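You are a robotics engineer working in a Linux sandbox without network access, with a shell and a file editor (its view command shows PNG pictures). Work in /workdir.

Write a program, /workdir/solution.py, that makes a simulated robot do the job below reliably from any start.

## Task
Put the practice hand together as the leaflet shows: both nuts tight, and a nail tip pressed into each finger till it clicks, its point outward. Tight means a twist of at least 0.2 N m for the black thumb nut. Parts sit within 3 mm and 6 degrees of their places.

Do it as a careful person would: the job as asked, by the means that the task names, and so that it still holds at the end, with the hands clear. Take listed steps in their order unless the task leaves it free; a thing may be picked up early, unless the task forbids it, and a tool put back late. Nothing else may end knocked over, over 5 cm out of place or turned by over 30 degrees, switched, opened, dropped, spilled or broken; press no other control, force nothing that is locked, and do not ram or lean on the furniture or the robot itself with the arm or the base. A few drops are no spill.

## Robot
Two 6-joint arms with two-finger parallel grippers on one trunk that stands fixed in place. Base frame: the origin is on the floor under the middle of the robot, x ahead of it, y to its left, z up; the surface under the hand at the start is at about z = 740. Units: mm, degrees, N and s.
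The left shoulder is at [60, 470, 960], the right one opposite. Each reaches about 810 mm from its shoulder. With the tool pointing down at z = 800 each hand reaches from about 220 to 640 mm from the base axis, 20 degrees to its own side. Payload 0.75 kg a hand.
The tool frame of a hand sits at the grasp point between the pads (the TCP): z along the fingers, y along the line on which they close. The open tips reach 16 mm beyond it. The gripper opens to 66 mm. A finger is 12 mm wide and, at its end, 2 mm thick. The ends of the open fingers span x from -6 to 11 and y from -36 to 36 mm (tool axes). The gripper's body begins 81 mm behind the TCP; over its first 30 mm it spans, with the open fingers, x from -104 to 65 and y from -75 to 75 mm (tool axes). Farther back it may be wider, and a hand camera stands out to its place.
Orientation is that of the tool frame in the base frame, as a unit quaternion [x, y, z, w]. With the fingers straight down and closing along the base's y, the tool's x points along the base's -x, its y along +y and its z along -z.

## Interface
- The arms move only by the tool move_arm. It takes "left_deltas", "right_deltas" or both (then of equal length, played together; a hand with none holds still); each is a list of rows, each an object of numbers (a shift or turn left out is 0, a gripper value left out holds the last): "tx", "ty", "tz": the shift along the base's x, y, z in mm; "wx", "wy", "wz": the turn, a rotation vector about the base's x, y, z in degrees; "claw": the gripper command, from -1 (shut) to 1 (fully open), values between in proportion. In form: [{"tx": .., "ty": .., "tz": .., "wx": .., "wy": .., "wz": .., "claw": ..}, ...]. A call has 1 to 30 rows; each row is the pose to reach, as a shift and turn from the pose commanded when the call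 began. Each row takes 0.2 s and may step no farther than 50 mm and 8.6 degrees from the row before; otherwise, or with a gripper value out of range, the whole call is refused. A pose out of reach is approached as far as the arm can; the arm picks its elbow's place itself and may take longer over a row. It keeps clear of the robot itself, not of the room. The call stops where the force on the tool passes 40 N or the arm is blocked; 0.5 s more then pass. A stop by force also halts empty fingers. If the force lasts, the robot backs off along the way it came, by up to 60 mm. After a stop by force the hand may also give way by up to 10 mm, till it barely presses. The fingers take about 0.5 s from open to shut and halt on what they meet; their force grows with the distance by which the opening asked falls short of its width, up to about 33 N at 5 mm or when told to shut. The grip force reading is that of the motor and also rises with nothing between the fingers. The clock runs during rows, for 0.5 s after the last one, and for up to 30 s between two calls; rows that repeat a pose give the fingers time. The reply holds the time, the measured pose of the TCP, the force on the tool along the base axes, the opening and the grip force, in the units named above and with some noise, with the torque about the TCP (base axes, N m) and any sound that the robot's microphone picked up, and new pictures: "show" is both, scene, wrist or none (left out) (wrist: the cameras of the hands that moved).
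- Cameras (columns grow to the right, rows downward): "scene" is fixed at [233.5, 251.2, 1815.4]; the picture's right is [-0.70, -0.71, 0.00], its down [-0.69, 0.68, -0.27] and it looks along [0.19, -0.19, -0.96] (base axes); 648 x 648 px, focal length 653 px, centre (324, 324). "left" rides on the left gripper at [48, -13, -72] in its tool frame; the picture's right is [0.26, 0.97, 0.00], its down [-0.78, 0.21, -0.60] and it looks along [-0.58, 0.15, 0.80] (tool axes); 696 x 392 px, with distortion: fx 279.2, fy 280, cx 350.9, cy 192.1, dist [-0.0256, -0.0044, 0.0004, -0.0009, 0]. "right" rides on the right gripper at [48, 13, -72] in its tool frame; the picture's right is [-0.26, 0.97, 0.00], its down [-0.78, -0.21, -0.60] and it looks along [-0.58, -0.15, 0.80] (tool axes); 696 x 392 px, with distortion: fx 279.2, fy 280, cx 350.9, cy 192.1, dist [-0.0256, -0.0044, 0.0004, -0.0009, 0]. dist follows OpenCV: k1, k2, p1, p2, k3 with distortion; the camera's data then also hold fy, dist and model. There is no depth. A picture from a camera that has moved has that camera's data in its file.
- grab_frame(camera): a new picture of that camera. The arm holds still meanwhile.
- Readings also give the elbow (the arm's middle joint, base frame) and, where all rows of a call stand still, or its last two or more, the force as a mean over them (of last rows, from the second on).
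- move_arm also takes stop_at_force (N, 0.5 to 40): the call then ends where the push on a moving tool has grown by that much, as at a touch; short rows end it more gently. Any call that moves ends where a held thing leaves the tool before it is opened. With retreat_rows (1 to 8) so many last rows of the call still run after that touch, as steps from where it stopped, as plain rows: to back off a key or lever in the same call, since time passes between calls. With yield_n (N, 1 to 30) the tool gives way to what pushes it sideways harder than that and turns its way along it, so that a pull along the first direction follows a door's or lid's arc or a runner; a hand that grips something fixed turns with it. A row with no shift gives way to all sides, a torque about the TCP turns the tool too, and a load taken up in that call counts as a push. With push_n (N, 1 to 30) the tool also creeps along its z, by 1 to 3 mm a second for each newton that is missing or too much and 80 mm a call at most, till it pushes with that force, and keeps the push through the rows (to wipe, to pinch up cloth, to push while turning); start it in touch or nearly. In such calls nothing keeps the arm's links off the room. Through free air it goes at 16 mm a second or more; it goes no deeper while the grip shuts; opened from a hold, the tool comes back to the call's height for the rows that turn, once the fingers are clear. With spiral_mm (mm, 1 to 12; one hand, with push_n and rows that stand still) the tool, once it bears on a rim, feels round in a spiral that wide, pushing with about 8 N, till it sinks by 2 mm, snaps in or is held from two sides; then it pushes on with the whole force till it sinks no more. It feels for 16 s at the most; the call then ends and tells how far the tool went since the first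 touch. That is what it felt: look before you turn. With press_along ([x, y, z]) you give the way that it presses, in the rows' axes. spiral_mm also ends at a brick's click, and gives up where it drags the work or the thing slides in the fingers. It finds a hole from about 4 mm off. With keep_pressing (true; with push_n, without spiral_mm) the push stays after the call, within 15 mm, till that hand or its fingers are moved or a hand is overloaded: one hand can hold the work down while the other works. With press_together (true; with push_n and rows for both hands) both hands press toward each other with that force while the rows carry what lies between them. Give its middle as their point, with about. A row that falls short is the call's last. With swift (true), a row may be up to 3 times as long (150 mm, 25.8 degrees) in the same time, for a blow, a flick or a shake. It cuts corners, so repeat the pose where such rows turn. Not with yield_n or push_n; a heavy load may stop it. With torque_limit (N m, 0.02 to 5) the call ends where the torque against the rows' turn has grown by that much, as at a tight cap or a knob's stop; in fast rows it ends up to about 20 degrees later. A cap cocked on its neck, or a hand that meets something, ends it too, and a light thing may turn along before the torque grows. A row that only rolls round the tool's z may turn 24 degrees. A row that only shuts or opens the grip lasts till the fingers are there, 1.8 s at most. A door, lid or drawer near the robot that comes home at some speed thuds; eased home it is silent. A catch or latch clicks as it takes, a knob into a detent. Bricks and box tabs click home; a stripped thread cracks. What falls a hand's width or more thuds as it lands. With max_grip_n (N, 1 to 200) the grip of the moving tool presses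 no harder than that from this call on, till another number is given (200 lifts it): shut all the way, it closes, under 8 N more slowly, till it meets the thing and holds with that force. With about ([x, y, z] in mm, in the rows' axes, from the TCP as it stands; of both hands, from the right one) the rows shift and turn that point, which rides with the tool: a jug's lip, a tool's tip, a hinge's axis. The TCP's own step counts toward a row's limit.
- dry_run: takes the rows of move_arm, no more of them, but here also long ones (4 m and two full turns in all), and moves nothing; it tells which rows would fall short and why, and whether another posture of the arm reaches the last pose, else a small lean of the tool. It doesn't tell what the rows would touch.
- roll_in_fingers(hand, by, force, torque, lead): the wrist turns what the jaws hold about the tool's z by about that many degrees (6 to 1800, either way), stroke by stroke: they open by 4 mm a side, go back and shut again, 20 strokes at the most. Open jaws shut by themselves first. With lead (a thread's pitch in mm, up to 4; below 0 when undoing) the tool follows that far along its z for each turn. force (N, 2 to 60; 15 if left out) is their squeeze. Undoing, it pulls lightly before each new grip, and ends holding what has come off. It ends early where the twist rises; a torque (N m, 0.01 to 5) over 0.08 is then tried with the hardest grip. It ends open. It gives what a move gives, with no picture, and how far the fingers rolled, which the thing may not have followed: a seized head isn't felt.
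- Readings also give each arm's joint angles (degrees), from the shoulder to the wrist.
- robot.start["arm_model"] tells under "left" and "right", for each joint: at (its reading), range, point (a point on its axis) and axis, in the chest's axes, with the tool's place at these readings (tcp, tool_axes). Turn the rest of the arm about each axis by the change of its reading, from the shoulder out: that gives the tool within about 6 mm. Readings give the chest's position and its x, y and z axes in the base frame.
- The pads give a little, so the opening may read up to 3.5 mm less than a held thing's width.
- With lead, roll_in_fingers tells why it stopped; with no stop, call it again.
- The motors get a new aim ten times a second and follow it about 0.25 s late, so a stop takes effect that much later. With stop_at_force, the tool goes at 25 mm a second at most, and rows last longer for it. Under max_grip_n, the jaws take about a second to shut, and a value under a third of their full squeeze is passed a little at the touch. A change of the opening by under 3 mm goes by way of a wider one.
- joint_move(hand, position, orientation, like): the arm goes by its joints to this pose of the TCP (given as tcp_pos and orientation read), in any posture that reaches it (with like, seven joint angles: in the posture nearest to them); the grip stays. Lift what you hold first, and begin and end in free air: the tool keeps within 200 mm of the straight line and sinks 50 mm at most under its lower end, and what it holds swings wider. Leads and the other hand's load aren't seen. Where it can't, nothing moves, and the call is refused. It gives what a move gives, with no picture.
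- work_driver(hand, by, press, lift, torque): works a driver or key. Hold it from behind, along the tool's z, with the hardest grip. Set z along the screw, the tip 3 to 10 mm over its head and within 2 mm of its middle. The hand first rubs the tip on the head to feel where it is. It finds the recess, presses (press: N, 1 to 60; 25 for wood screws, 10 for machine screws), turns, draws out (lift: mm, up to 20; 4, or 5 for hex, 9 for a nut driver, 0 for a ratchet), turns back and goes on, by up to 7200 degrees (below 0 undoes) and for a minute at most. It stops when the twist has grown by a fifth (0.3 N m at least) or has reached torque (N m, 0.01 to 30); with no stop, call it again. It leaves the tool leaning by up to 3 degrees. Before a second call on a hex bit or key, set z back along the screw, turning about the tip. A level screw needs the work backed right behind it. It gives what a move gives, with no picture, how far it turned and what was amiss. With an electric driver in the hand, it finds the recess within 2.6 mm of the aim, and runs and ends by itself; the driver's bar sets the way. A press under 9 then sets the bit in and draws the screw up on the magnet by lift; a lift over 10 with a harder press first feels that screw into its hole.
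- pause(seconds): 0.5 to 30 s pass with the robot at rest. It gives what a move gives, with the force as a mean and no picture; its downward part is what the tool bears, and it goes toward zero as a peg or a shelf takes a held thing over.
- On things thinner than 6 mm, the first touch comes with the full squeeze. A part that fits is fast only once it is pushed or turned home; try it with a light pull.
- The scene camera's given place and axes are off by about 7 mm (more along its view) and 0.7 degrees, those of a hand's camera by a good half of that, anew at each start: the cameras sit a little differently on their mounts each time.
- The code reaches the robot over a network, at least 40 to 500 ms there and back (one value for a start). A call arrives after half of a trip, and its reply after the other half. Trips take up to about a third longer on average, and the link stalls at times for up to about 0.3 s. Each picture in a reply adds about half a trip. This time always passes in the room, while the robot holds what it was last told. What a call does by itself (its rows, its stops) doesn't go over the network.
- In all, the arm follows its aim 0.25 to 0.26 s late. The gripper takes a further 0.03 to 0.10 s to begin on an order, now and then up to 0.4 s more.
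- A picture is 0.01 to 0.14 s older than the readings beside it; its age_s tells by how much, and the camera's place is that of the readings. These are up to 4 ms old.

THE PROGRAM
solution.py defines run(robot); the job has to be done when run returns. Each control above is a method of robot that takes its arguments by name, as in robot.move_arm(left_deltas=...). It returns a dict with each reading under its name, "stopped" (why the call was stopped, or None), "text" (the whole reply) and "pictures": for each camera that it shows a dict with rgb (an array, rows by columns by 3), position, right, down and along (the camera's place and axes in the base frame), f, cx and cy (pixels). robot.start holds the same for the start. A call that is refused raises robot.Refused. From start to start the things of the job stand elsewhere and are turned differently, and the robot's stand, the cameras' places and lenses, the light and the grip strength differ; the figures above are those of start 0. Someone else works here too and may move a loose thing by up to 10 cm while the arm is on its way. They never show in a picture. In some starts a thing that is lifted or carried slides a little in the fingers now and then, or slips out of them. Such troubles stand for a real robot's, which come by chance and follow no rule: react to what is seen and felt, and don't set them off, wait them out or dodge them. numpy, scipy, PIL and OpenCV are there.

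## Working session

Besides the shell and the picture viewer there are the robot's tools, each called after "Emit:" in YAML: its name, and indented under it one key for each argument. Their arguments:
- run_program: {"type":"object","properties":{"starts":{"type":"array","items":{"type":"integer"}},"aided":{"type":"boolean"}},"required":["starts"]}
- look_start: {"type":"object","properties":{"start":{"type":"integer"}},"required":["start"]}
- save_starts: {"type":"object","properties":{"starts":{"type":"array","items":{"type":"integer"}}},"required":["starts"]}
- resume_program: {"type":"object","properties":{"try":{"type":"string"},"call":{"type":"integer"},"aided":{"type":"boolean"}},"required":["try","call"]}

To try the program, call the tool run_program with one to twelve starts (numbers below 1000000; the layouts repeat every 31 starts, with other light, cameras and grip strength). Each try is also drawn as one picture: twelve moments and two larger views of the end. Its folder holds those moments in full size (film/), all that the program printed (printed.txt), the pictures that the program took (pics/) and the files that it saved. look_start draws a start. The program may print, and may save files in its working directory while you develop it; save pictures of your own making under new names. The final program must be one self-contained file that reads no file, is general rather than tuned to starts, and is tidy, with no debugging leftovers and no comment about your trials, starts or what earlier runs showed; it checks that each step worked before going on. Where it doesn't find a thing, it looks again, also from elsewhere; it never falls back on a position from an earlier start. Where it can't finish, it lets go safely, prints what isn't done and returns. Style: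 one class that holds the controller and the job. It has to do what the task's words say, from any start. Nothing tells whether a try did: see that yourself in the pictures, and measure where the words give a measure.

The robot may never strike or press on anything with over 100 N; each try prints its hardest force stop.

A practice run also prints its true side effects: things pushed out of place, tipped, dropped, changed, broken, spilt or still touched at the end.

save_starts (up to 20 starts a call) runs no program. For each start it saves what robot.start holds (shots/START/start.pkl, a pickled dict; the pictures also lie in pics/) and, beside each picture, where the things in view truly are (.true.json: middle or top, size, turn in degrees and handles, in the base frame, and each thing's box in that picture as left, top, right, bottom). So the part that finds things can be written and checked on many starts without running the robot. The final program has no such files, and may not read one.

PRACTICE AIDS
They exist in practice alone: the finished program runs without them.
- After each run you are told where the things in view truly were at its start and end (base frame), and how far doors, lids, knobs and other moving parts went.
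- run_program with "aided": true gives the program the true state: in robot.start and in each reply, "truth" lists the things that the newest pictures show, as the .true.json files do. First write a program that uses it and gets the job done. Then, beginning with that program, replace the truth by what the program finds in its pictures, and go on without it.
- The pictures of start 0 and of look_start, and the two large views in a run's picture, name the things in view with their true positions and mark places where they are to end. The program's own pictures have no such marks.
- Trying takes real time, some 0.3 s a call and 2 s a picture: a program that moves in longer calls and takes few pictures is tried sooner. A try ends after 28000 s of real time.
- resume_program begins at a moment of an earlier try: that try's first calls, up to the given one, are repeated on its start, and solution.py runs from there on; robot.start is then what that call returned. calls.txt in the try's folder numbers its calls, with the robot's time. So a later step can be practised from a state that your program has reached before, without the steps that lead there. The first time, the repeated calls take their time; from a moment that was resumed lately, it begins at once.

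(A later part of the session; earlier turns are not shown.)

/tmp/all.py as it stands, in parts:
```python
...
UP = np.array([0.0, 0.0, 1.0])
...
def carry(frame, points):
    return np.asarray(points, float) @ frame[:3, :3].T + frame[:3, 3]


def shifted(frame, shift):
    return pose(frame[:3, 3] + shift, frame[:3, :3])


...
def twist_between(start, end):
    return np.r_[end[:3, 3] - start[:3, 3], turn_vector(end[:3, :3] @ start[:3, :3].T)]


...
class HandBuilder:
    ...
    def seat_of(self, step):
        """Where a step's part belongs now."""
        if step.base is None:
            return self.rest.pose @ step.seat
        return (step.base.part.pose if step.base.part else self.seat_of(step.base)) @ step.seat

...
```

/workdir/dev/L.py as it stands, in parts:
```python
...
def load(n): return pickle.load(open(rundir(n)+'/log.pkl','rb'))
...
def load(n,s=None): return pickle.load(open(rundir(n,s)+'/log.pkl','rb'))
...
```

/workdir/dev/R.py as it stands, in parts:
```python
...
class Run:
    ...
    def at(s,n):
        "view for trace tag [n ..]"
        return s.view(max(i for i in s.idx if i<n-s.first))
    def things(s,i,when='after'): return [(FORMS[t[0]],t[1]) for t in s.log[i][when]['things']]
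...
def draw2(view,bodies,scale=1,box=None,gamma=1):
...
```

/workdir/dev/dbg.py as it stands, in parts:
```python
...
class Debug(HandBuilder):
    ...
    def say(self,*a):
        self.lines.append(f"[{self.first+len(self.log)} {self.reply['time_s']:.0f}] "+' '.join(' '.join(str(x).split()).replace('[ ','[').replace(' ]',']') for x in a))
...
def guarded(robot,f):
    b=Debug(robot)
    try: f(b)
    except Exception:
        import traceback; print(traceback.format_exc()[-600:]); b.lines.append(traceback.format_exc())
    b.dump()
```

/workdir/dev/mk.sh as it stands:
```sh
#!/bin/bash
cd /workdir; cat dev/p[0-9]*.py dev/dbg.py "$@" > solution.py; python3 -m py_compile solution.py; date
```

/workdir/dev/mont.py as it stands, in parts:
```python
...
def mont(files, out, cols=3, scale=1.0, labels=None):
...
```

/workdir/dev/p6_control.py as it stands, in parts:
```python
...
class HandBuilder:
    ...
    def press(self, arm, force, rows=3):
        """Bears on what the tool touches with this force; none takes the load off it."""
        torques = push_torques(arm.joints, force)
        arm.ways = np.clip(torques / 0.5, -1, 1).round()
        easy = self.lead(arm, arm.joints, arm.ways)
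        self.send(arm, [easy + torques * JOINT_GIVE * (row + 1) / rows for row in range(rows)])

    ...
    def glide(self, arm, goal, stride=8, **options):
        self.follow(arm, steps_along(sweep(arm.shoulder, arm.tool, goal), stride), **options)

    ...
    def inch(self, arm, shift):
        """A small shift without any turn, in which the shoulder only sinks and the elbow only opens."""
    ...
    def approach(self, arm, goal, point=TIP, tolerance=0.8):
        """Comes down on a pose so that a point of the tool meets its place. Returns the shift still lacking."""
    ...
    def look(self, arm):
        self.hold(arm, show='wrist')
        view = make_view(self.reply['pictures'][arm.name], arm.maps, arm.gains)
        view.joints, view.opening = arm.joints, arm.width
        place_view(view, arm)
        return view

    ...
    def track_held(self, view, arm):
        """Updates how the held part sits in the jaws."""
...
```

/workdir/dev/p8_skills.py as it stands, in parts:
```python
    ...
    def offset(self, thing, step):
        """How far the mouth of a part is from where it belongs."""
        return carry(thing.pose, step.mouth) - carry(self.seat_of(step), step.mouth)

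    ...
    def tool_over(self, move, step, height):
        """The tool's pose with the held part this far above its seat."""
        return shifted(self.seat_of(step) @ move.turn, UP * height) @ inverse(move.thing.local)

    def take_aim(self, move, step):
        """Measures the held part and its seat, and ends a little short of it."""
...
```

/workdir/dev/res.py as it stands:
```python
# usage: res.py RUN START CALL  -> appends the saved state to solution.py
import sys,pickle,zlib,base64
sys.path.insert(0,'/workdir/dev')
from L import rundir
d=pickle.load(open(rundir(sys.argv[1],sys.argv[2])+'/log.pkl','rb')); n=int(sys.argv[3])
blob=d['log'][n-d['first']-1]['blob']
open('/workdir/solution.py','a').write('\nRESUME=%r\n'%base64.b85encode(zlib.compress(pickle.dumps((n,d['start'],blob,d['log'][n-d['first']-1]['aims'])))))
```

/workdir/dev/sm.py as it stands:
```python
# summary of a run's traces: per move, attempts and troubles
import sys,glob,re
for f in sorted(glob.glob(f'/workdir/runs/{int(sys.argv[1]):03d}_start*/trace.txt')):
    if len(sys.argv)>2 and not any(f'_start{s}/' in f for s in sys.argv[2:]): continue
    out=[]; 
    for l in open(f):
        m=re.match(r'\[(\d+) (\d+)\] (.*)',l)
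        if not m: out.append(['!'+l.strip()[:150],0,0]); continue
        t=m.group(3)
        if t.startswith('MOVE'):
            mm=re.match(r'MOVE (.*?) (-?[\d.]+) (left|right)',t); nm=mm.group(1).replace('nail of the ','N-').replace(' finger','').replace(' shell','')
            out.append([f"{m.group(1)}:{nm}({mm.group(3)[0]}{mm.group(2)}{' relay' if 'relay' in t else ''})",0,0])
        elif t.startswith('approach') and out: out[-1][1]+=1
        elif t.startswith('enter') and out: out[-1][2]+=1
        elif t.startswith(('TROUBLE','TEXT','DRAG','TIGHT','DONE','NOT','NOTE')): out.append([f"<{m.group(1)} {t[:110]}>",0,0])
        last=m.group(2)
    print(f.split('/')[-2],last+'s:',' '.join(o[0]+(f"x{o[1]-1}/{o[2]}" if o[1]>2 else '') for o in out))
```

Emit:
run_program:
  starts: [1,2,7,16,19,147]

```text
start 1: the program ran to its end; ended at 1620 s after 865 calls; force stops 0; side effects: none; picture: runs/024_start1/film.png
truly, at the start (base frame, mm): hand rest middle [461.0, 25.0, 784.0], turned -90.0 degrees; round riser middle [283.0, 150.0, 749.0], turned -149.0 degrees; round riser middle [283.0, 284.0, 749.0], turned 110.0 degrees; finger bolster middle [421.0, 246.0, 760.0], turned 96.0 degrees; palm shell middle [538.0, 247.0, 755.0], turned 91.0 degrees; practice thumb middle [491.0, -247.0, 755.0], turned 73.0 degrees; medium practice finger middle [555.0, -111.0, 755.0], turned 60.0 degrees; long practice finger middle [556.0, -359.0, 755.0], turned -16.0 degrees; medium practice finger middle [621.0, -231.0, 749.0], turned -8.0 degrees; short practice finger middle [513.0, -184.0, 755.0], turned 63.0 degrees; domed hand shell middle [504.0, 420.0, 752.0], turned -134.0 degrees; black thumb nut middle [483.0, -99.0, 752.0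], turned -98.0 degrees; black thumb nut middle [284.0, -126.0, 746.0], turned -131.0 degrees; red nail tip middle [408.0, -130.0, 757.0], turned -90.0 degrees; red nail tip middle [408.0, -180.0, 757.0], turned -90.0 degrees; red nail tip middle [408.0, -230.0, 757.0], turned -90.0 degrees
truly, at the end (base frame, mm): hand rest middle [374.0, 41.0, 784.0], turned -6.0 degrees; round riser middle [394.0, 133.0, 767.0], turned -165.0 degrees; finger bolster middle [376.0, -41.0, 772.0], turned -6.0 degrees; palm shell middle [389.0, 87.0, 785.0], turned -7.0 degrees; practice thumb middle [327.0, 65.0, 795.0], turned -55.0 degrees; medium practice finger middle [392.0, -10.0, 795.0], turned -2.0 degrees; long practice finger middle [362.0, -13.0, 795.0], turned -12.0 degrees; medium practice finger middle [337.0, -3.0, 795.0], turned -20.0 degrees; short practice finger middle [508.0, -183.0, 755.0], turned -60.0 degrees; domed hand shell middle [504.0, 420.0, 752.0], turned -134.0 degrees; black thumb nut middle [483.0, -99.0, 752.0], turned -98.0 degrees; black thumb nut middle [284.0, -126.0, 746.0], turned -131.0 degrees; red nail tip middle [408.0, -130.0, 757.0], turned -90.0 degrees; red nail tip middle [408.0, -180.0, 757.0], turned -90.0 degrees; red nail tip middle [408.0, -230.0, 757.0], turned -90.0 degrees; red nail tip middle [408.0, -280.0, 757.0], turned -90.0 degrees
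Not done: fit the little finger, fit the domed shell, fit the rear nut, tighten the rear nut, fit the front nut, tighten the front nut, fit the nail of the thumb, fit the nail of the index finger, fit the nail of the middle finger, fit the nail of the ring finger, fit the nail of the little finger
wall 1468 cpu 122

start 2: the program ran to its end; ended at 1762 s after 1013 calls; force stops 0; side effects: none; picture: runs/024_start2/film.png
truly, at the start (base frame, mm): hand rest middle [461.0, 25.0, 784.0], turned -90.0 degrees; round riser middle [457.0, -156.0, 755.0], turned 101.0 degrees; round riser middle [377.0, 230.0, 755.0], turned 44.0 degrees; finger bolster middle [395.0, 349.0, 760.0], turned -79.0 degrees; palm shell middle [548.0, 201.0, 755.0], turned -90.0 degrees; practice thumb middle [288.0, -73.0, 753.0], turned 132.0 degrees; medium practice finger middle [535.0, -389.0, 753.0], turned -131.0 degrees; long practice finger middle [436.0, -451.0, 749.0], turned -157.0 degrees; medium practice finger middle [503.0, -266.0, 755.0], turned 45.0 degrees; short practice finger middle [324.0, -368.0, 755.0], turned -179.0 degrees; domed hand shell middle [563.0, 386.0, 753.0], turned 34.0 degrees; black thumb nut middle [536.0, -97.0, 752.0], turned 139.0 degrees; black thumb nut middle [337.0, -243.0, 752.0], turned -166.0 degrees; red nail tip middle [408.0, -130.0, 757.0], turned -90.0 degrees; red nail tip middle [408.0, -180.0, 757.0], turned -90.0 degrees; red nail tip middle [408.0, -230.0, 757.0], turned -90.0 degrees
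truly, at the end (base frame, mm): hand rest middle [411.0, 29.0, 784.0], turned -16.0 degrees; finger bolster middle [398.0, -52.0, 772.0], turned 164.0 degrees; palm shell middle [433.0, 70.0, 785.0], turned -17.0 degrees; practice thumb middle [369.0, 61.0, 795.0], turned -65.0 degrees; medium practice finger middle [366.0, -9.0, 795.0], turned -30.0 degrees; long practice finger middle [386.0, -22.0, 795.0], turned -26.0 degrees; medium practice finger middle [419.0, -25.0, 795.0], turned -12.0 degrees; short practice finger middle [447.0, -26.0, 795.0], turned -1.0 degrees; domed hand shell middle [433.0, 71.0, 801.0], turned -16.0 degrees; black thumb nut middle [447.0, 115.0, 815.0], turned 28.0 degrees; black thumb nut middle [429.0, 52.0, 815.0], turned -138.0 degrees; red nail tip middle [446.0, -60.0, 796.0], turned 0.0 degrees; red nail tip middle [411.0, -64.0, 796.0], turned -13.0 degrees; red nail tip middle [366.0, -63.0, 796.0], turned -27.0 degrees; red nail tip middle [346.0, -43.0, 796.0], turned -30.0 degrees; red nail tip middle [338.0, 46.0, 798.0], turned -64.0 degrees
The practice hand is put together.
wall 2325 cpu 71

start 7: the program ran to its end; ended at 1716 s after 829 calls; force stops 0; side effects: none; picture: runs/024_start7/film.png
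truly, at the start (base frame, mm): hand rest middle [424.0, 37.0, 784.0], turned 83.0 degrees; round riser middle [370.0, 244.0, 755.0], turned 20.0 degrees; round riser middle [430.0, 304.0, 755.0], turned 171.0 degrees; finger bolster middle [344.0, 377.0, 760.0], turned -10.0 degrees; palm shell middle [566.0, 214.0, 755.0], turned 84.0 degrees; practice thumb middle [419.0, -467.0, 749.0], turned 128.0 degrees; medium practice finger middle [576.0, -444.0, 749.0], turned 148.0 degrees; long practice finger middle [324.0, -244.0, 755.0], turned -121.0 degrees; medium practice finger middle [334.0, -326.0, 755.0], turned -116.0 degrees; short practice finger middle [593.0, -128.0, 755.0], turned -156.0 degrees; domed hand shell middle [561.0, 384.0, 753.0], turned -98.0 degrees; black thumb nut middle [571.0, -282.0, 752.0], turned -151.0 degrees; black thumb nut middle [644.0, -214.0, 746.0], turned -45.0 degrees; red nail tip middle [408.0, -130.0, 757.0], turned -90.0 degrees; red nail tip middle [408.0, -180.0, 757.0], turned -90.0 degrees; red nail tip middle [408.0, -230.0, 757.0], turned -90.0 degrees
truly, at the end (base frame, mm): hand rest middle [366.0, -3.0, 784.0], turned -1.0 degrees; finger bolster middle [374.0, -85.0, 772.0], turned 179.0 degrees; palm shell middle [377.0, 43.0, 785.0], turned 0.0 degrees; practice thumb middle [317.0, 17.0, 795.0], turned -51.0 degrees; medium practice finger middle [391.0, -53.0, 795.0], turned 5.0 degrees; long practice finger middle [362.0, -58.0, 795.0], turned -5.0 degrees; medium practice finger middle [335.0, -51.0, 795.0], turned -15.0 degrees; short practice finger middle [419.0, -44.0, 795.0], turned 17.0 degrees; domed hand shell middle [484.0, 169.0, 753.0], turned -152.0 degrees; black thumb nut middle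 [571.0, -282.0, 752.0], turned -151.0 degrees; black thumb nut middle [644.0, -214.0, 746.0], turned -45.0 degrees; red nail tip middle [408.0, -130.0, 757.0], turned -90.0 degrees; red nail tip middle [408.0, -180.0, 757.0], turned -90.0 degrees; red nail tip middle [408.0, -230.0, 757.0], turned -90.0 degrees; red nail tip middle [408.0, -280.0, 757.0], turned -90.0 degrees; red nail tip middle [408.0, -330.0, 757.0], turned -90.0 degrees
Not done: fit the domed shell, fit the rear nut, tighten the rear nut, fit the front nut, tighten the front nut, fit the nail of the thumb, fit the nail of the index finger, fit the nail of the middle finger, fit the nail of the ring finger, fit the nail of the little finger
wall 1508 cpu 121

start 16: the program ran to its end; ended at 1258 s after 641 calls; force stops 0; side effects: none; picture: runs/024_start16/film.png
truly, at the start (base frame, mm): hand rest middle [380.0, -30.0, 784.0], turned 87.0 degrees; round riser middle [624.0, 48.0, 749.0], turned -66.0 degrees; round riser middle [304.0, 184.0, 754.0], turned 91.0 degrees; finger bolster middle [329.0, 333.0, 760.0], turned -5.0 degrees; palm shell middle [534.0, 154.0, 755.0], turned 83.0 degrees; practice thumb middle [621.0, -180.0, 749.0], turned 1.0 degrees; medium practice finger middle [493.0, -218.0, 755.0], turned 76.0 degrees; long practice finger middle [489.0, -512.0, 749.0], turned -163.0 degrees; medium practice finger middle [521.0, -309.0, 755.0], turned 100.0 degrees; short practice finger middle [324.0, -393.0, 755.0], turned -170.0 degrees; domed hand shell middle [517.0, 290.0, 753.0], turned -90.0 degrees; black thumb nut middle [283.0, -314.0, 746.0], turned -41.0 degrees; black thumb nut middle [349.0, -175.0, 752.0], turned 87.0 degrees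; red nail tip middle [408.0, -180.0, 757.0], turned -90.0 degrees; red nail tip middle [408.0, -230.0, 757.0], turned -90.0 degrees; red nail tip middle [408.0, -280.0, 757.0], turned -90.0 degrees
truly, at the end (base frame, mm): hand rest middle [359.0, -1.0, 784.0], turned 19.0 degrees; finger bolster middle [395.0, -76.0, 772.0], turned 19.0 degrees; palm shell middle [354.0, 47.0, 785.0], turned 20.0 degrees; practice thumb middle [306.0, 1.0, 795.0], turned -32.0 degrees; medium practice finger middle [347.0, -57.0, 795.0], turned 6.0 degrees; long practice finger middle [489.0, -512.0, 749.0], turned -163.0 degrees; medium practice finger middle [364.0, -48.0, 794.0], turned -138.0 degrees; short practice finger middle [324.0, -393.0, 755.0], turned -170.0 degrees; domed hand shell middle [517.0, 290.0, 753.0], turned -90.0 degrees; black thumb nut middle [283.0, -314.0, 746.0], turned -41.0 degrees; black thumb nut middle [349.0, -175.0, 752.0], turned 87.0 degrees; red nail tip middle [408.0, -180.0, 757.0], turned -90.0 degrees; red nail tip middle [408.0, -230.0, 757.0], turned -90.0 degrees; red nail tip middle [408.0, -280.0, 757.0], turned -90.0 degrees; red nail tip middle [408.0, -330.0, 757.0], turned -90.0 degrees; red nail tip middle [408.0, -380.0, 757.0], turned -90.0 degrees
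Not done: fit the index finger, fit the middle finger, fit the ring finger, fit the little finger, fit the domed shell, fit the rear nut, tighten the rear nut, fit the front nut, tighten the front nut, fit the nail of the thumb, fit the nail of the index finger, fit the nail of the middle finger, fit the nail of the ring finger, fit the nail of the little finger
wall 1224 cpu 181

start 19: the program ran to its end; ended at 229 s after 95 calls; force stops 0; side effects: none; picture: runs/024_start19/film.png
truly, at the start (base frame, mm): hand rest middle [561.0, 25.0, 784.0], turned -90.0 degrees; round riser middle [395.0, 235.0, 752.0], turned -25.0 degrees; round riser middle [395.0, 164.0, 752.0], turned 16.0 degrees; finger bolster middle [464.0, 338.0, 760.0], turned -136.0 degrees; palm shell middle [617.0, 205.0, 755.0], turned -90.0 degrees; practice thumb middle [713.0, -274.0, 754.0], turned 94.0 degrees; medium practice finger middle [412.0, -383.0, 749.0], turned -117.0 degrees; long practice finger middle [603.0, -253.0, 755.0], turned -148.0 degrees; medium practice finger middle [521.0, -466.0, 749.0], turned 118.0 degrees; short practice finger middle [445.0, -201.0, 755.0], turned 163.0 degrees; domed hand shell middle [646.0, 435.0, 751.0], turned 23.0 degrees; black thumb nut middle [394.0, -176.0, 746.0], turned 163.0 degrees; black thumb nut middle [418.0, -111.0, 752.0], turned -94.0 degrees; red nail tip middle [508.0, -130.0, 757.0], turned -90.0 degrees; red nail tip middle [508.0, -180.0, 757.0], turned -90.0 degrees; red nail tip middle [508.0, -230.0, 757.0], turned -90.0 degrees
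truly, at the end (base frame, mm): hand rest middle [561.0, 25.0, 784.0], turned -90.0 degrees; round riser middle [395.0, 235.0, 752.0], turned -25.0 degrees; round riser middle [395.0, 164.0, 752.0], turned 16.0 degrees; finger bolster middle [464.0, 338.0, 760.0], turned -136.0 degrees; palm shell middle [481.0, 495.0, 749.0], turned 90.0 degrees; practice thumb middle [713.0, -274.0, 754.0], turned 94.0 degrees; medium practice finger middle [412.0, -383.0, 749.0], turned -117.0 degrees; long practice finger middle [603.0, -253.0, 755.0], turned -148.0 degrees; medium practice finger middle [521.0, -466.0, 749.0], turned 118.0 degrees; domed hand shell middle [646.0, 435.0, 751.0], turned 23.0 degrees; black thumb nut middle [394.0, -176.0, 746.0], turned 163.0 degrees; black thumb nut middle [418.0, -111.0, 752.0], turned -94.0 degrees; red nail tip middle [508.0, -130.0, 757.0], turned -90.0 degrees; red nail tip middle [508.0, -180.0, 757.0], turned -90.0 degrees; red nail tip middle [508.0, -230.0, 757.0], turned -90.0 degrees; red nail tip middle [508.0, -280.0, 757.0], turned -90.0 degrees
Not done: bring the rest within reach, fit the rear riser, fit the front riser, fit the bolster, fit the palm shell, fit the thumb, fit the index finger, fit the middle finger, fit the ring finger, fit the little finger, fit the domed shell, fit the rear nut, tighten the rear nut, fit the front nut, tighten the front nut, fit the nail of the thumb, fit the nail of the index finger, fit the nail of the middle finger, fit the nail of the ring finger, fit the nail of the little finger
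wall 213 cpu 42

start 147: the program ran to its end; ended at 1506 s after 790 calls; force stops 0; side effects: none; picture: runs/024_start147/film.png
truly, at the start (base frame, mm): hand rest middle [423.0, 22.0, 784.0], turned 3.0 degrees; round riser middle [626.0, 259.0, 749.0], turned 120.0 degrees; round riser middle [420.0, 321.0, 755.0], turned -6.0 degrees; finger bolster middle [359.0, 213.0, 760.0], turned 164.0 degrees; palm shell middle [517.0, 205.0, 755.0], turned -90.0 degrees; practice thumb middle [572.0, -443.0, 749.0], turned 1.0 degrees; medium practice finger middle [591.0, -57.0, 755.0], turned 168.0 degrees; long practice finger middle [499.0, -368.0, 755.0], turned -29.0 degrees; medium practice finger middle [522.0, -234.0, 755.0], turned -90.0 degrees; short practice finger middle [297.0, -182.0, 752.0], turned 168.0 degrees; domed hand shell middle [603.0, 361.0, 753.0], turned -93.0 degrees; black thumb nut middle [601.0, -154.0, 752.0], turned 77.0 degrees; black thumb nut middle [299.0, 39.0, 747.0], turned 2.0 degrees; red nail tip middle [408.0, -130.0, 757.0], turned -90.0 degrees; red nail tip middle [408.0, -180.0, 757.0], turned -90.0 degrees; red nail tip middle [408.0, -230.0, 757.0], turned -90.0 degrees
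truly, at the end (base frame, mm): hand rest middle [422.0, 23.0, 784.0], turned 2.0 degrees; round riser middle [428.0, 117.0, 767.0], turned -19.0 degrees; finger bolster middle [435.0, -58.0, 772.0], turned 2.0 degrees; palm shell middle [430.0, 69.0, 785.0], turned 1.0 degrees; practice thumb middle [371.0, 40.0, 795.0], turned -47.0 degrees; medium practice finger middle [444.0, -27.0, 795.0], turned 3.0 degrees; long practice finger middle [417.0, -33.0, 795.0], turned -4.0 degrees; medium practice finger middle [391.0, -27.0, 795.0], turned -11.0 degrees; short practice finger middle [473.0, -18.0, 795.0], turned 18.0 degrees; domed hand shell middle [508.0, 221.0, 753.0], turned -120.0 degrees; black thumb nut middle [601.0, -154.0, 752.0], turned 77.0 degrees; black thumb nut middle [299.0, 39.0, 747.0], turned 2.0 degrees; red nail tip middle [408.0, -130.0, 757.0], turned -90.0 degrees; red nail tip middle [408.0, -180.0, 757.0], turned -90.0 degrees; red nail tip middle [408.0, -230.0, 757.0], turned -90.0 degrees; red nail tip middle [408.0, -280.0, 757.0], turned -90.0 degrees
Not done: fit the domed shell, fit the rear nut, tighten the rear nut, fit the front nut, tighten the front nut, fit the nail of the thumb, fit the nail of the index finger, fit the nail of the middle finger, fit the nail of the ring finger, fit the nail of the little finger
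wall 1394 cpu 119
```

```bash
cd /workdir/dev && python3 sm.py 24 | cut -c1-1700
```

```text
024_start1 1610s: <55 DRAG [454. 32. -180.] 84.6 [371. 46. -100.] 1.2> 55:rest(l2.0) <73 DRAG [468. 55. -171.] 88.0 [371. 46. -100.] 1.2> 73:rest(l0.0) <89 DRAG [372. 14. -140.] 6.3 [371. 46. -100.] 1.2> 89:rest(l0.2) <106 DRAG [343. 39. -125.] 11.1 [371. 46. -100.] 1.2> 106:rest(r0.0) <124 DRAG [347. 21. -119.] 6.5 [371. 46. -100.] 1.2> 124:~riser(l0.0 relay) <142 DRAG [347. 21. -119.] 6.5 [371. 46. -100.] 1.2> 142:rest(l0.1) <157 DRAG [328. 47. -110.] 13.2 [371. 36. -90.] 1.1> 157:rest(r0.0) <174 DRAG [367. 48. -96.] 1.4 [371. 36. -90.] 1.1> 174:rear riser(l0.0) 201:front riser(l0.0) 226:bolster(l0.9) 251:palm(l0.1) 284:thumb(r1.3) 313:index(r2.8) 341:middle(r0.7) 370:ring(r4.8 relay) 389:ring(r0.8) 413:little(r2.4) <425 TROUBLE the rest is not where it was> <491 TROUBLE no rest is to be found> <544 TROUBLE no rest is to be found> <597 TROUBLE no rest is to be found> <650 TROUBLE no rest is to be found> <703 TROUBLE no rest is to be found> <756 TROUBLE no rest is to be found> <809 TROUBLE no rest is to be found> <862 TROUBLE no rest is to be found>
024_start147 1496s: <77 DRAG [417. -8. -88.] 3.3 [372. 1. -91.] 1.1> 77:rear riser(l0.0) 108:front riser(l0.5) 137:bolster(l3.4) 166:palm(l0.3) 195:thumb(r1.3) 222:index(r0.4) 246:middle(r1.1) 275:ring(r6.5 relay) 291:ring(r1.8) 318:little(r2.8) 343:domed(l2.2) <356 TROUBLE the rest is not where it was> <423 TROUBLE no rest is to be found> <475 TROUBLE no rest is to be found> <527 TROUBLE no rest is to be found> <579 TROUBLE no rest is to be found> <631 TROUBLE no rest is to be found> <683 TROUBLE no rest is to be found> <735 TROUBLE no rest is to be found> <787 TROUBLE no rest is to be found>
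024_start16 1251s: <61 DRAG [373. -26. -2.] 6.5 [362. -16. -70.] 0.8> 61:rest(l1.6) <77 DRAG [446. -25. -16.] 33.6 [362. -16. -70.] 0.8> 77:rest(r0.0) <95 DRAG [355. 29. -42.] 31.5 [362. -16. -70.] 0.8> 95:rest(r0.0) <110 DRAG [378. 56. -43.] 53.1 [362. -16. -70.] 0.8> 110:rest(l1.2) <128 DRAG [352. 2. -71.] 2.6 [362. -16. -70.] 0.8> 128:rear riser(l0.1) <130 TROUBLE the riser is not where it was> 138:rear riser(l0.1) 169:front riser(l3.7)x2/2 210:bolster(l8.9 relay) 227:bolster(r2.8) 255:palm(l0.1) 284:thumb(r7.2 relay) 303:thumb(r0.4) 336:index(r0.2) <366 TROUBLE the medium finger is not on its seat> 425:index(r0.3) <449 TROUBLE the index finger has shifted in the jaws> 516:index(r0.3) <542 TROUBLE the medium finger is not on its seat> <622 TROUBLE no medium finger is to be found> <630 TROUBLE the medium finger is out of reach> <632 TROUBLE the medium finger is out of reach> <634 TROUBLE the medium finger is out of reach> <636 TROUBLE the medium finger is out of reach> <638 TROUBLE the medium finger is out of reach>
024_start19 222s: <58 DRAG [576. 13. -179.] 132.3 [483. 37. -109.] 7.4> 58:~palm(l1.1 relay) <76 DRAG [576. 13. -179.] 132.3 [483. 37. -109.] 7.4> 76:rest(l60.2) <76 TROUBLE the rest cannot be pulled nearer> <78 DRAG [576. 13. -179.] 132.3 [483. 37. -109.] 7.4> 78:rest(l60.4) <78 TROUBLE the rest cannot be pulled nearer> <80 DRAG [576. 13. -179.] 132.3 [483. 37. -109.] 7.4> 80:rest(l60.9) <80 TROUBLE the rest cannot be pulled nearer> <82 DRAG [576. 13. -179.] 132.3 [483. 37. -109.] 7.4> 82:rest(l60.5) <82 TROUBLE the rest cannot be pulled nearer> <84 DRAG [576. 13. -179.] 132.3 [483. 37. -109.] 7.4> 84:rest(l60.3) <84 TROUBLE the rest cannot be pulled nearer> <86 DRAG [576. 13. -179.] 132.3 [483. 37. -109.] 7.4> 86:rest(l60.5) <86 TROUBLE the rest cannot be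 pulled nearer> <88 DRAG [576. 13. -179.] 132.3 [483. 37. -109.] 7.4> 88:rest(l63.1) <88 TROUBLE the rest cannot be pulled nearer> <90 DRAG [576. 13. -179.] 132.3 [483. 37. -109.] 7.4> 90:rest(l62.9) <90 TROUBLE the rest cannot be pulled nearer> <92 DRAG [576. 13. -179.] 132.3 [483. 37. -109.] 7.4> 92:rest(l61.3) <92 TROUBLE the rest cannot be pulled nearer>
024_start2 1756s: <68 DRAG [468. 22. -179.] 82.3 [384. 27. -89.] 1.2> 68:~palm(l0.2 relay) <86 DRAG [468. 22. -179.] 82.3 [384. 27. -89.] 1.2> 86:rest(l1.9) <107 DRAG [439. 100. -143.] 33.8 [384. 37. -99.] 1.3> 107:rest(l0.1) <122 DRAG [486. 59. -123.] 36.5 [384. 27. -89.] 1.2> 122:~thumb(r0.0 relay) <139 DRAG [486. 59. -123.] 36.5 [384. 27. -89.] 1.2> 139:rest(l0.0) <156 DRAG [420. 23. -106.] 1.8 [384. 27. -89.] 1.2> 156:rear riser(l0.0) <158 TROUBLE the riser is not where it was> 166:rear riser(l0.1) 192:front riser(r1.0)x3/3 246:bolster(l1.1) 275:palm(l0.2) 303:thumb(r4.5 relay) 320:thumb(r1.9) 348:index(r0.3) 375:middle(r0.8) 401:ring(r0.9)x2/2 439:little(r2.4) 464:domed(l0.1) 493:rear nut(r2.6)x4/1 <582 TIGHT 0.36 23.7> 586:front nut(r1.1)x2/1 <666 TIGHT 0.36 20.0> 670:N-thumb(r0.9)x8/7 <776 TEXT heard: snap> 781:N-index(r0.0) <804 TEXT heard: snap> 809:N-middle(r0.1)x12/12 <951 TEXT heard: snap> 956:N-ring(r0.1) <979 TEXT heard: snap> 984:N-little(r0.6) <1007 TEXT heard: snap>
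024_start7 1706s: <55 DRAG [418. 50. -7.] 74.8 [372. 43. -90.] 1.1> 55:rest(r0.2) <70 DRAG [370. 116. -19.] 89.9 [372. 43. -90.] 1.1> 70:rest(l0.6) <87 DRAG [359. 40. -62.] 15.7 [372. 43. -90.] 1.1> 87:rest(l0.1) <103 DRAG [394. 52. -76.] 7.3 [372. 43. -90.] 1.1> 103:rest(r0.5) <121 DRAG [365. 32. -90.] 0.7 [372. 43. -90.] 1.1> 121:rear riser(l0.0) 150:front riser(l0.0) 178:bolster(l1.8) 206:palm(l0.1) 234:thumb(r0.7) 262:index(r0.2) 288:middle(r0.6) 314:ring(r0.9) 338:little(r9.2 relay) 359:little(r2.6) 386:domed(l0.2) <398 TROUBLE the rest is not where it was> <462 TROUBLE no rest is to be found> <514 TROUBLE no rest is to be found> <566 TROUBLE no rest is to be found> <618 TROUBLE no rest is to be found> <670 TROUBLE no rest is to be found> <722 TROUBLE no rest is to be found> <774 TROUBLE no rest is to be found> <826 TROUBLE no rest is to be found>
```

```bash
cd /workdir/dev && cat > tr.sh <<'EOF'
#!/bin/bash
# tr.sh RUN START FROM TO [grep -v pattern]
awk -v a=$3 -v b=$4 '{n=substr($1,2)+0; if(n>=a&&n<=b)print}' /workdir/runs/$(printf %03d $1)_start$2/trace.txt | sed -E 's/^(.* track [^]]*\]) \[.*/\1/; s/^\[([0-9]+) [0-9]+\]/\1/' | grep -Ev "${5:-XXXX}" | cut -c1-${W:-150}
EOF
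bash tr.sh 24 1 424 425; bash tr.sh 24 147 355 356; bash tr.sh 24 7 397 398; echo; bash tr.sh 24 16 336 366;  bash tr.sh 24 16 425 449
```

```text
425 track short finger 0.64 152 [-0.07 0.1 -0.42 0.74 0.3 -0.04]
425 TROUBLE the rest is not where it was
356 track dome 0.88 140 [-0.38 0.95 0.7 0.62 -0.44 -0.47]
356 TROUBLE the rest is not where it was
398 track dome 0.9 136 [-1.42 2.15 -3.76 6.29 0.36 -2.37]
398 track rest 0.38 106 [-3.47 -5.71 0.01 -0. 0. -0.42]
398 TROUBLE the rest is not where it was

336 track rest 0.96 91 [-0.02 0.61 0.06 -0. -0.06 -0.18]
336 final 0.85 [0.56 -1.04 -0.32 0.7 -0.4 -0.77]
336 MOVE index finger 0.2 right [-36.75 0. 3.5] [0. 0. 0.] [337.3 -51.9 785.9 -86.7 0.1] 
338 track medium finger 0.94 190 [0.36 0.11 -0.06 -0.33 0.42 -0.02]
342 approach [3.1 1. -6.9] [1.4 0.8 -2.5] [0.3 -0.5 0.8] [-0.1 -0.2 0.2]
343 closed 11.9 28.2 [0.13 -0.55 0.82 -0.15 -0.14 0.22]
346 track medium finger 0.86 109 [-0.08 -0.63 0.19 0.04 -0.54 -0.22]
346 track palm 0.7 188 [0.58 -1.41 0.05 0.1 -0.02 0.32]
355 approach [3.5 -0.7 -5.9] [2. -0.5 -2.4] [-0.5 0.3 -0.7] [-0.6 0.3 -0.8] [-0.7 0.5 -0.8] [-1.9 0.5 -0.7] [-1.7 0.6 -0.6] [-0.3 0.1 0.]
356 enter [1.87 2.05 6.87] [-2. -3.6 1.9]
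357 pushed [0.78 0.22 5.49] [3.1 4. 3.7]
359 track medium finger 0.9 109 [-0.02 -0.05 -0.02 -0.01 -0.01 -0.11]
359 in [0.67 0.73 4.59] [0.2 -0.05 -0.08] [1.1 1.3 5.8] 11.9
361 seated 3 [1.21 1.16 4.42] [-1.9 -2.3 5.8] 11.9
366 track rest 0.92 98 [-0.19 -0.55 -0.49 0.1 0.08 0.25]
366 final 0.18 [-0.23 0.15 -0.04 -0.13 -0.08 0.59]
366 TROUBLE the medium finger is not on its seat
425 MOVE index finger 0.3 right [-36.75 0. 3.5] [0. 0. 180.] [338.6 -54.1 785.2 -86.1 0.1] 
429 track medium finger 0.9 185 [0.1 0.17 -0.03 0.09 -0.5 -0.06]
433 approach [1.5 0.1 -8.3] [0.4 -0. -3.5] [-0.4 -0. 0.5] [-0.2 0.3 0.1]
434 closed 11.9 28.2 [-0.01 0.04 0.37 -0.03 0.12 0.05]
437 track medium finger 0.41 150 [-0.26 0.22 -0.26 0.44 -0.5 -0.24]
437 track palm 0.7 55 [-0.16 2.11 0.2 0.1 -0.01 -0.23]
446 approach [2.7 -0.5 -8.5] [-0. -0.6 -4.6] [-1.6 -0.5 -4.] [-2.9 -0.2 -3.9] [-3.7 -0.5 -3.3] [-4.7 -0.6 -3.5] [-5.9 -0.8 -2.4] [-1.6 0.6 0.1]
449 track medium finger 0.36 152 [0.49 0.4 0.18 -0.28 -0.34 0.87]
449 TROUBLE the index finger has shifted in the jaws
```

```bash
cd /workdir/dev && python3 - <<'EOF'
from R import *
ims=[]
for s,n in ((1,425),(147,356),(16,348),(16,366)):
    r=Run(24,s); v=r.at(n); ims.append(draw2(v,r.things(v.i,'before')))
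mont(ims,'/workdir/v/a.png',2,1,[1,147,16,16])
EOF
```

```text
(no output)
```

View /workdir/v/a.png

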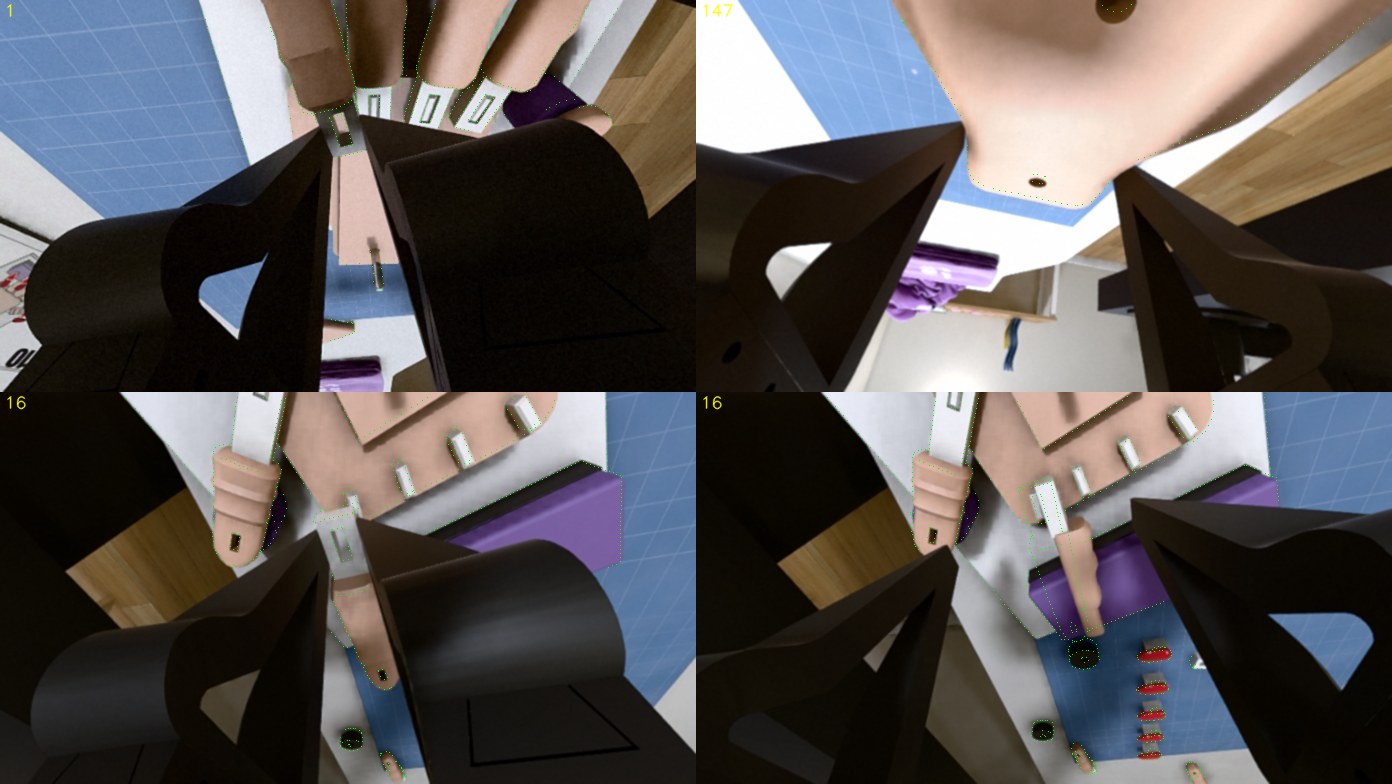

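```bash
cd /workdir/dev && W=175 bash tr.sh 24 2 670 781 "track nail" | sed -E 's/approach .* (\[[^]]*\] \[[^]]*\])$/app \1/' | paste -sd' ' | sed 's/ \([0-9]* track\)/\n\1/g' | cut -c1-330; echo;  W=175 bash tr.sh 24 2 809 956 "track nail" | sed -E 's/approach .* (\[[^]]*\] \[[^]]*\])$/app \1/' | paste -sd' ' | sed 's/ \([0-9]* track\)/\n\1/g' | cut -c1-330; grep -h "seated 3" ../runs/024*/trace.txt | awk '{print $7}' | tr -d ']' | sort -n | paste -sd' '
```

```text
670 track rest 0.92 105 [0.33 0.8 0.14 0. 0.04 0.07] 670 final 0.85 [0.16 0.39 -0.21 -0.05 -0.04 -0.19] 670 MOVE nail of the thumb 0.9 right [0.8 0. 0.5] [16. -0. 179.] [349.6 46.8 796.9 -155.5 0.5]  680 app [-1.2 0.4 -0.4] [0.1 -0. 0.6] 681 closed 12.6 33.0 [-1.86 -0.41 -0.9 0.07 0.09 0.6]
684 track thumb 0.88 40 [-0.41 0.06 -0.24 -0. -0.04 -0.09] 690 app [-0.6 -0.1 -0.1] [-0.1 -0. 0.2] 691 enter [0.08 1.1 5.61] [-4.7 -9.4 2.5] 692 pushed [0.46 -1.24 4.99] [-1. -2.6 5.]
695 track thumb 0.93 48 [0.05 -0.96 -0.24 -0.1 0.13 2.02] 700 app [-0.2 0.3 -0.3] [0.1 0. -0.] 701 enter [0.84 1.31 6.25] [-3.7 -7.9 3.3] 702 pushed [0.33 -1.31 4.78] [-2.4 -6. 4.1]
705 track thumb 0.93 45 [0.03 -0.36 -0.13 -0.07 0.07 0.76] 710 app [-0.1 0.1 -0.3] [-0.1 0. 0.2] 711 enter [0.51 0.53 5.71] [-6.1 -10. 1.4] 712 pushed [-0.21 -0.8 4.99] [-1. -6. 3.8]
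715 track thumb 0.93 46 [-0.17 -0.19 -0.18 -0.07 0.07 -0.09] 724 app [-1.8 0.9 -0.] [-0.4 0.3 0.3]
727 track thumb 0.77 93 [0.46 -0.32 0.12 0.05 -0.01 -0.05] 732 app [-0.4 -0.3 0.1] [-0. 0.1 0.1] 733 enter [-0.1 1.66 5.73] [-4.5 -8.1 2.7] 734 pushed [0.67 -1.57 4.87] [-1.6 -5.3 4.]
737 track thumb 0.93 60 [-0.7 1.64 -0.08 -0.19 -0. -1.98] 743 app [0. -0.4 0.2] [-0.3 0.1 0.] 744 enter [0.62 0.84 6.27] [-2.6 -4.6 1.5] 745 pushed [1.34 -2.98 4.43] [-1.1 -1.5 3.3] 748 in [-0.04 1.77 4.01] [0.07 -0.28 0.35] [-0.8 -0.9 5.6] 12.6
751 track thumb 0.92 47 [-0.12 0.11 -0.03 -0.01 0. 0.09] 756 app [-0. -0. 0.5] [0.2 0.1 0.2] 757 enter [0.1 1.49 5.21] [-5.1 -11.6 2.8] 758 pushed [0.16 -1.32 4.48] [-0.5 -0.3 3.9] 761 in [0.55 -0.17 3.64] [0.16 -1.23 1.15] [-0.4 -0.5 6.3] 12.6
764 track thumb 0.89 38 [0.51 -1.18 0.06 -0.05 0. 2.03] 770 app [-0.3 -0.2 0.8] [0.1 0.1 -0.8] 771 enter [0.5 -0.75 4.91] [-5.7 -8.4 1.6] 772 pushed [-0.27 -0.82 4.45] [1.2 1.4 3.4] 775 in [0.14 0.58 2.33] [0.57 -1.31 0.65] [2.7 4.6 4.9] 12.6 776 TEXT heard: snap 776 seated 12 [-0.2 0.04 0.07] [1.1 -0.1 7.6] 12.6
781 track rest 0.88 88 [0.02 -0.2 0.12 0.06 -0.02 -0.05] 781 final 0.98 [0.32 0.47 -0.32 -0.29 0.29 -0.29] 781 MOVE nail of the index finger 0.0 right [0.8 0. 0.5] [0. 0. 180.] [356.6 -40.3 797. -120.6 0.1] 

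809 track rest 0.98 94 [-0.11 -0.23 -0.01 0.04 0.01 0.14] 809 final 0.99 [-0.56 -0.71 -1.78 -0.17 0.08 0.64] 809 MOVE nail of the middle finger 0.1 right [0.8 0. 0.5] [0. 0. 180.] [384.8 -63.2 796.9 -109.6 0.3]  816 app [-0.4 0.1 -0.2] [-0. 0.1 -0.] 817 closed 12.6 32.9 [-0.72 -0.1 -0.14 0.02 0.1 0.13]
820 track long finger 0.9 98 [-1.73 0.48 -0.53 0.13 -0.19 -1.39] 827 app [-0.6 0.4 -0.2] [-0. -0. 0.2] 828 enter [1.15 1.04 6.05] [-4.4 -6.8 2.8] 829 pushed [-0.3 -1.33 5.02] [0.2 -0.5 3.2]
832 track long finger 0.87 90 [-0.21 -0.35 -0.31 0.01 0.01 -1.1] 839 app [-1.1 0.4 -0.3] [-0. 0. 0.1] 840 enter [1.36 1.22 5.58] [-3.9 -6.1 3.9] 841 pushed [0.49 0.9 5.41] [3.9 4.6 6.3]
844 track long finger 0.86 90 [-0.25 -0.14 -0.15 -0.01 -0.03 -0.52] 850 app [0.4 0.1 -0.2] [-0. 0. 0.2] 851 enter [0.68 0.4 5.55] [-5.8 -7.1 2.9] 852 pushed [-0.78 -0.54 5.07] [-1.6 -1.5 2.8]
855 track long finger 0.86 91 [-0.69 0.14 -0.03 0.01 -0.03 -1.28] 861 app [-0.2 -0.2 -0.3] [0.1 0.1 0.8] 862 enter [0.26 1.19 5.58] [-4.8 -7.4 3.4] 863 pushed [-0.24 0.01 5.2] [1.1 2.3 3.6]
866 track long finger 0.88 94 [-0.37 -0.01 0.06 0.02 -0.06 -0.39] 871 app [-0.6 -0.1 -0.4] [-0.2 0.1 -0.1] 872 enter [0.82 1.32 5.97] [-3.9 -4.1 2.1] 873 pushed [-0.86 -0.54 5.48] [1.4 2.1 3.2]
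876 track long finger 0.87 92 [-0.57 0.18 0.07 0. -0.04 -0.99] 883 app [-0.8 0.1 -0.3] [-0.2 0.2 0.6] 884 enter [1.53 0.84 5.33] [-3. -6.5 3.7] 885 pushed [0.3 -0.45 4.71] [-1.1 -0.8 3.7]
888 track long finger 0.88 91 [0.13 0.11 0.03 -0.01 -0.04 -0.14] 893 app [0.1 0.2 0.] [-0.1 0.2 0.1] 894 enter [0.91 1.24 5.7] [-4.8 -5.9 3.2] 895 pushed [-0.61 0.11 4.71] [0.7 -0.7 3.4]
898 track long finger 0.85 92 [-0.37 0.38 -0.01 0.01 0.02 -0.55] 903 app [-1.4 0.2 -0.2] [-0.7 0.5 0.1] 904 enter [0.86 0.1 5.19] [-2.1 -4.3 2.9] 905 pushed [-0.14 -0.53 4.59] [1.3 0.6 3.3]
908 track long finger 0.86 91 [-0.09 -0.3 0.05 -0.01 -0.03 0.18] 914 app [-1. 0.4 -0.4] [-0.1 0.2 -0.2] 915 enter [2.39 1.48 5.42] [-2.9 -5.5 1.9] 916 pushed [0.71 0.38 4.66] [0.6 0.8 4.1]
919 track long finger 0.85 92 [0.08 0.18 -0.01 -0.01 -0.03 -0.06] 924 app [-0.2 -0.3 1.1] [0. 0.1 0.] 925 enter [-1.15 1.31 5.09] [-5.5 -5.8 2.3] 926 pushed [-1.74 -0.15 4.88] [0.8 3.3 4.9]
929 track long finger 0.86 93 [-0.19 -0.01 -0.02 -0.01 -0.02 0.01] 934 app [-0.9 -0.2 -0.2] [-0.1 0.2 -0.1] 935 enter [1.8 -0.37 5.56] [-5.6 -6.2 3.7] 936 pushed [0.61 -1.05 4.76] [1.5 1.5 4.5]
939 track long finger 0.88 96 [-0.08 -0.12 -0.01 -0. -0.05 0.29] 944 app [0.3 -0. -0.2] [0. -0. -0.1] 945 enter [1.24 2.34 5.09] [-5.8 -5.9 2.1] 946 pushed [-0.23 0.02 4.01] [-1. -2.4 2.8] 949 in [0.18 0.71 3.21] [-0.56 -0.05 0.7] [1.2 1.4 6.1] 12.6 950 seated 12 [-0.19 0.63 1.9] [2.6 4.1 9.5] 12.6 951 TEXT heard: snap 951 seate
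956 track rest 0.95 85 [-0.44 0.17 -0.01 0.04 -0.02 0.07] 956 final 0.99 [-0.29 0.06 -0.94 -0.13 -0.06 0.01] 956 MOVE nail of the ring finger 0.1 right [0.8 0. 0.5] [0. 0. 180.] [418.7 -61.1 797.2 -101.7 0.3] 
-1.55 -1.23 -1.01 -0.88 -0.86 -0.75 -0.64 -0.64 -0.62 -0.56 -0.49 -0.44 -0.36 -0.35 -0.34 -0.34 -0.32 -0.31 -0.3 -0.24 -0.14 -0.14 -0.13 -0.11 -0.08 -0.03 0. 0.04 0.06 0.06 0.07 0.2 0.24 0.28 0.37 0.38 0.51 0.62 0.65 1.76 2.07 4.42 5.71 6.6 23.35
```

```bash
cd /workdir/dev && python3 -c "
import json,glob
f=glob.glob('/workdir/shots/0/pics/*scene*.true.json')[0]; d=json.load(open(f)); d=d if isinstance(d,list) else d.get('things',d); print(str(d[-1])[:400])"
cat > e16.py <<'EOF'
def rel(self,move,step):
    return (self.offset(move.thing,step)@self.seat_of(step)[:3,:3]).round(1)
def go(self):
    step=[s for s in self.steps if s.name=='nail of the middle finger'][0]; move=self.move; arm=move.arm; thing=move.thing
    for k,(dx,dy) in enumerate([(3,0),(0,2.5),(-3,0)]+[(0,0)]*9):
        self.take_aim(move,step)
        goal=shifted(self.tool_over(move,step,step.entry+1),self.seat_of(step)[:3,:3]@[dx,dy,0])
        miss=self.approach(arm,goal,carry(thing.local,step.mouth),0.45)
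        out=[rel(self,move,step)]
        self.inch(arm,miss-1.5*UP); out.append(rel(self,move,step))
        for f in (3,7):
            self.press(arm,-f*UP); out+=[f,rel(self,move,step),arm.force[2]]
        v=self.look(arm); self.track_held(v,arm)
        self.say('NOTE',*out,'seen',rel(self,move,step),twist_between(self.seat_of(step),thing.pose)[3:].round(1))
        if self.clicked: break
        self.glide(arm,shifted(arm.tool,UP*(step.entry+10-self.offset(thing,step)[2])),3)
def run(robot): guarded(robot,go)
EOF
bash mk.sh dev/e16.py; python3 res.py 24 2 818
```

```text
{'name': 'red nail tip', 'centre': [408.0, -230.0, 757.0], 'size': [14.0, 29.0, 10.0], 'yaw': -90.0, 'tilt': 0, 'foot_top_z': [752.0, 762.0], 'box': [435, 228, 449, 241]}
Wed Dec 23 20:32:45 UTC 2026
```

Emit:
resume_program:
  try: "024_start2"
  call: 818

```text
start 2: the program ran to its end; ended at 1690 s after 152 calls; force stops 0; side effects: hand tip is still touched; picture: runs/025_start2/film.png
truly, at the start (base frame, mm): hand rest middle [461.0, 25.0, 784.0], turned -90.0 degrees; round riser middle [457.0, -156.0, 755.0], turned 101.0 degrees; round riser middle [377.0, 230.0, 755.0], turned 44.0 degrees; finger bolster middle [395.0, 349.0, 760.0], turned -79.0 degrees; palm shell middle [548.0, 201.0, 755.0], turned -90.0 degrees; practice thumb middle [288.0, -73.0, 753.0], turned 132.0 degrees; medium practice finger middle [535.0, -389.0, 753.0], turned -131.0 degrees; long practice finger middle [436.0, -451.0, 749.0], turned -157.0 degrees; medium practice finger middle [503.0, -266.0, 755.0], turned 45.0 degrees; short practice finger middle [324.0, -368.0, 755.0], turned -179.0 degrees; domed hand shell middle [563.0, 386.0, 753.0], turned 34.0 degrees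; black thumb nut middle [536.0, -97.0, 752.0], turned 139.0 degrees; black thumb nut middle [337.0, -243.0, 752.0], turned -166.0 degrees; red nail tip middle [408.0, -130.0, 757.0], turned -90.0 degrees; red nail tip middle [408.0, -180.0, 757.0], turned -90.0 degrees; red nail tip middle [408.0, -230.0, 757.0], turned -90.0 degrees
truly, at the end (base frame, mm): hand rest middle [412.0, 29.0, 784.0], turned -16.0 degrees; round riser middle [429.0, 52.0, 767.0], turned 100.0 degrees; round riser middle [447.0, 116.0, 767.0], turned -24.0 degrees; finger bolster middle [398.0, -52.0, 772.0], turned 164.0 degrees; palm shell middle [433.0, 70.0, 785.0], turned -17.0 degrees; practice thumb middle [369.0, 61.0, 795.0], turned -65.0 degrees; medium practice finger middle [366.0, -8.0, 795.0], turned -30.0 degrees; long practice finger middle [387.0, -22.0, 795.0], turned -26.0 degrees; medium practice finger middle [418.0, -26.0, 795.0], turned -12.0 degrees; short practice finger middle [447.0, -26.0, 795.0], turned 0.0 degrees; domed hand shell middle [433.0, 71.0, 801.0], turned -16.0 degrees; black thumb nut middle [447.0, 116.0, 815.0], turned 28.0 degrees; black thumb nut middle [429.0, 52.0, 815.0], turned -138.0 degrees; red nail tip middle [408.0, -130.0, 757.0], turned -90.0 degrees; red nail tip middle [408.0, -180.0, 757.0], turned -90.0 degrees; red nail tip middle [367.0, -62.0, 814.0], turned -28.0 degrees
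wall 421 cpu 6
```

```bash
cd /workdir/dev; grep -E "NOTE|TEXT|Error" ../runs/025*/trace.txt | cut -c1-200
```

```text
[832 1502] NOTE [2.6 0.5 7.1] [2.4 0.4 6.9] 3 [3.7 -0.1 5.4] 3.6 7 [3.9 0.1 5.] 8.0 seen [3.6 0.2 4.7] [-1.6 0.5 1.]
[844 1518] NOTE [-0.4 2.8 7.3] [-0.5 3.1 5.5] 3 [-0.2 3.1 5.] 4.1 7 [-0. 3.1 4.9] 8.8 seen [-0.4 3.4 4.7] [-0.6 -0.1 0.8]
[856 1535] NOTE [-3.7 0.5 6.5] [-4. 0.5 6.6] 3 [-4. 0.4 5.3] 5.8 7 [-3.9 0.6 5.1] 11.3 seen [-4.4 0.8 5.] [-0.5 -0.1 0.7]
[870 1554] NOTE [-1.1 0.6 7.5] [-0.9 0.7 6.1] 3 [-0.1 0.4 5.] 3.3 7 [0.1 0.4 4.] 6.3 seen [-0.1 0.3 3.6] [-0.9 0.2 0.6]
[882 1570] NOTE [0.2 0.3 7.1] [-1. 0.6 6.3] 3 [-0.5 0.1 5.1] 3.8 7 [-0.4 -0. 3.6] 6.3 seen [-0.4 0. 3.4] [-0.9 0.3 -0.3]
[894 1587] NOTE [-0. 0.5 7.3] [0.1 0.4 6.4] 3 [0.4 0.3 5.4] 2.9 7 [0.5 0.3 5.] 5.4 seen [0.5 0.2 4.8] [-0.6 0.4 0.6]
[907 1604] NOTE [0.1 0.3 7.1] [-0.2 0.4 6.3] 3 [-0.7 -0. 5.8] 3.3 7 [-0.4 -0. 4.4] 5.2 seen [-0.4 -0.1 4.2] [-0.3 0.1 0.4]
[918 1619] NOTE [0.1 0.4 7.3] [-0.4 0.5 6.6] 3 [-0. 0.2 5.] 3.1 7 [-0.1 0.3 4.5] 6.1 seen [-0.1 0.3 4.] [-0.6 0.3 0.4]
[930 1635] NOTE [-0.3 0.2 6.8] [-0.5 0.3 6.6] 3 [0.1 -0.1 5.1] 3.7 7 [0. 0.1 4.5] 6.4 seen [-0.2 0. 4.1] [-0.4 0.1 0.6]
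[944 1654] NOTE [-1.1 0.2 6.5] [-1.3 0.3 6.3] 3 [-1.1 0.3 4.9] 3.7 7 [-0.6 0.3 3.4] 6.4 seen [-0.7 0.2 3.1] [-0.3 -0.1 0.7]
[957 1671] NOTE [-0.5 0.4 6.8] [-0.7 0.1 6.9] 3 [0.2 -0.2 5.2] 3.7 7 [0.4 0. 4.] 7.3 seen [0.3 -0. 3.6] [-0.7 0.2 -0.7]
[969 1688] NOTE [-0.6 0.5 6.7] [-1. 0.6 6.4] 3 [-0.4 0.5 4.7] 4.1 7 [-0.2 0.6 3.5] 6.4 seen [0.1 0.5 2.9] [-0.8 0.3 0.5]
```

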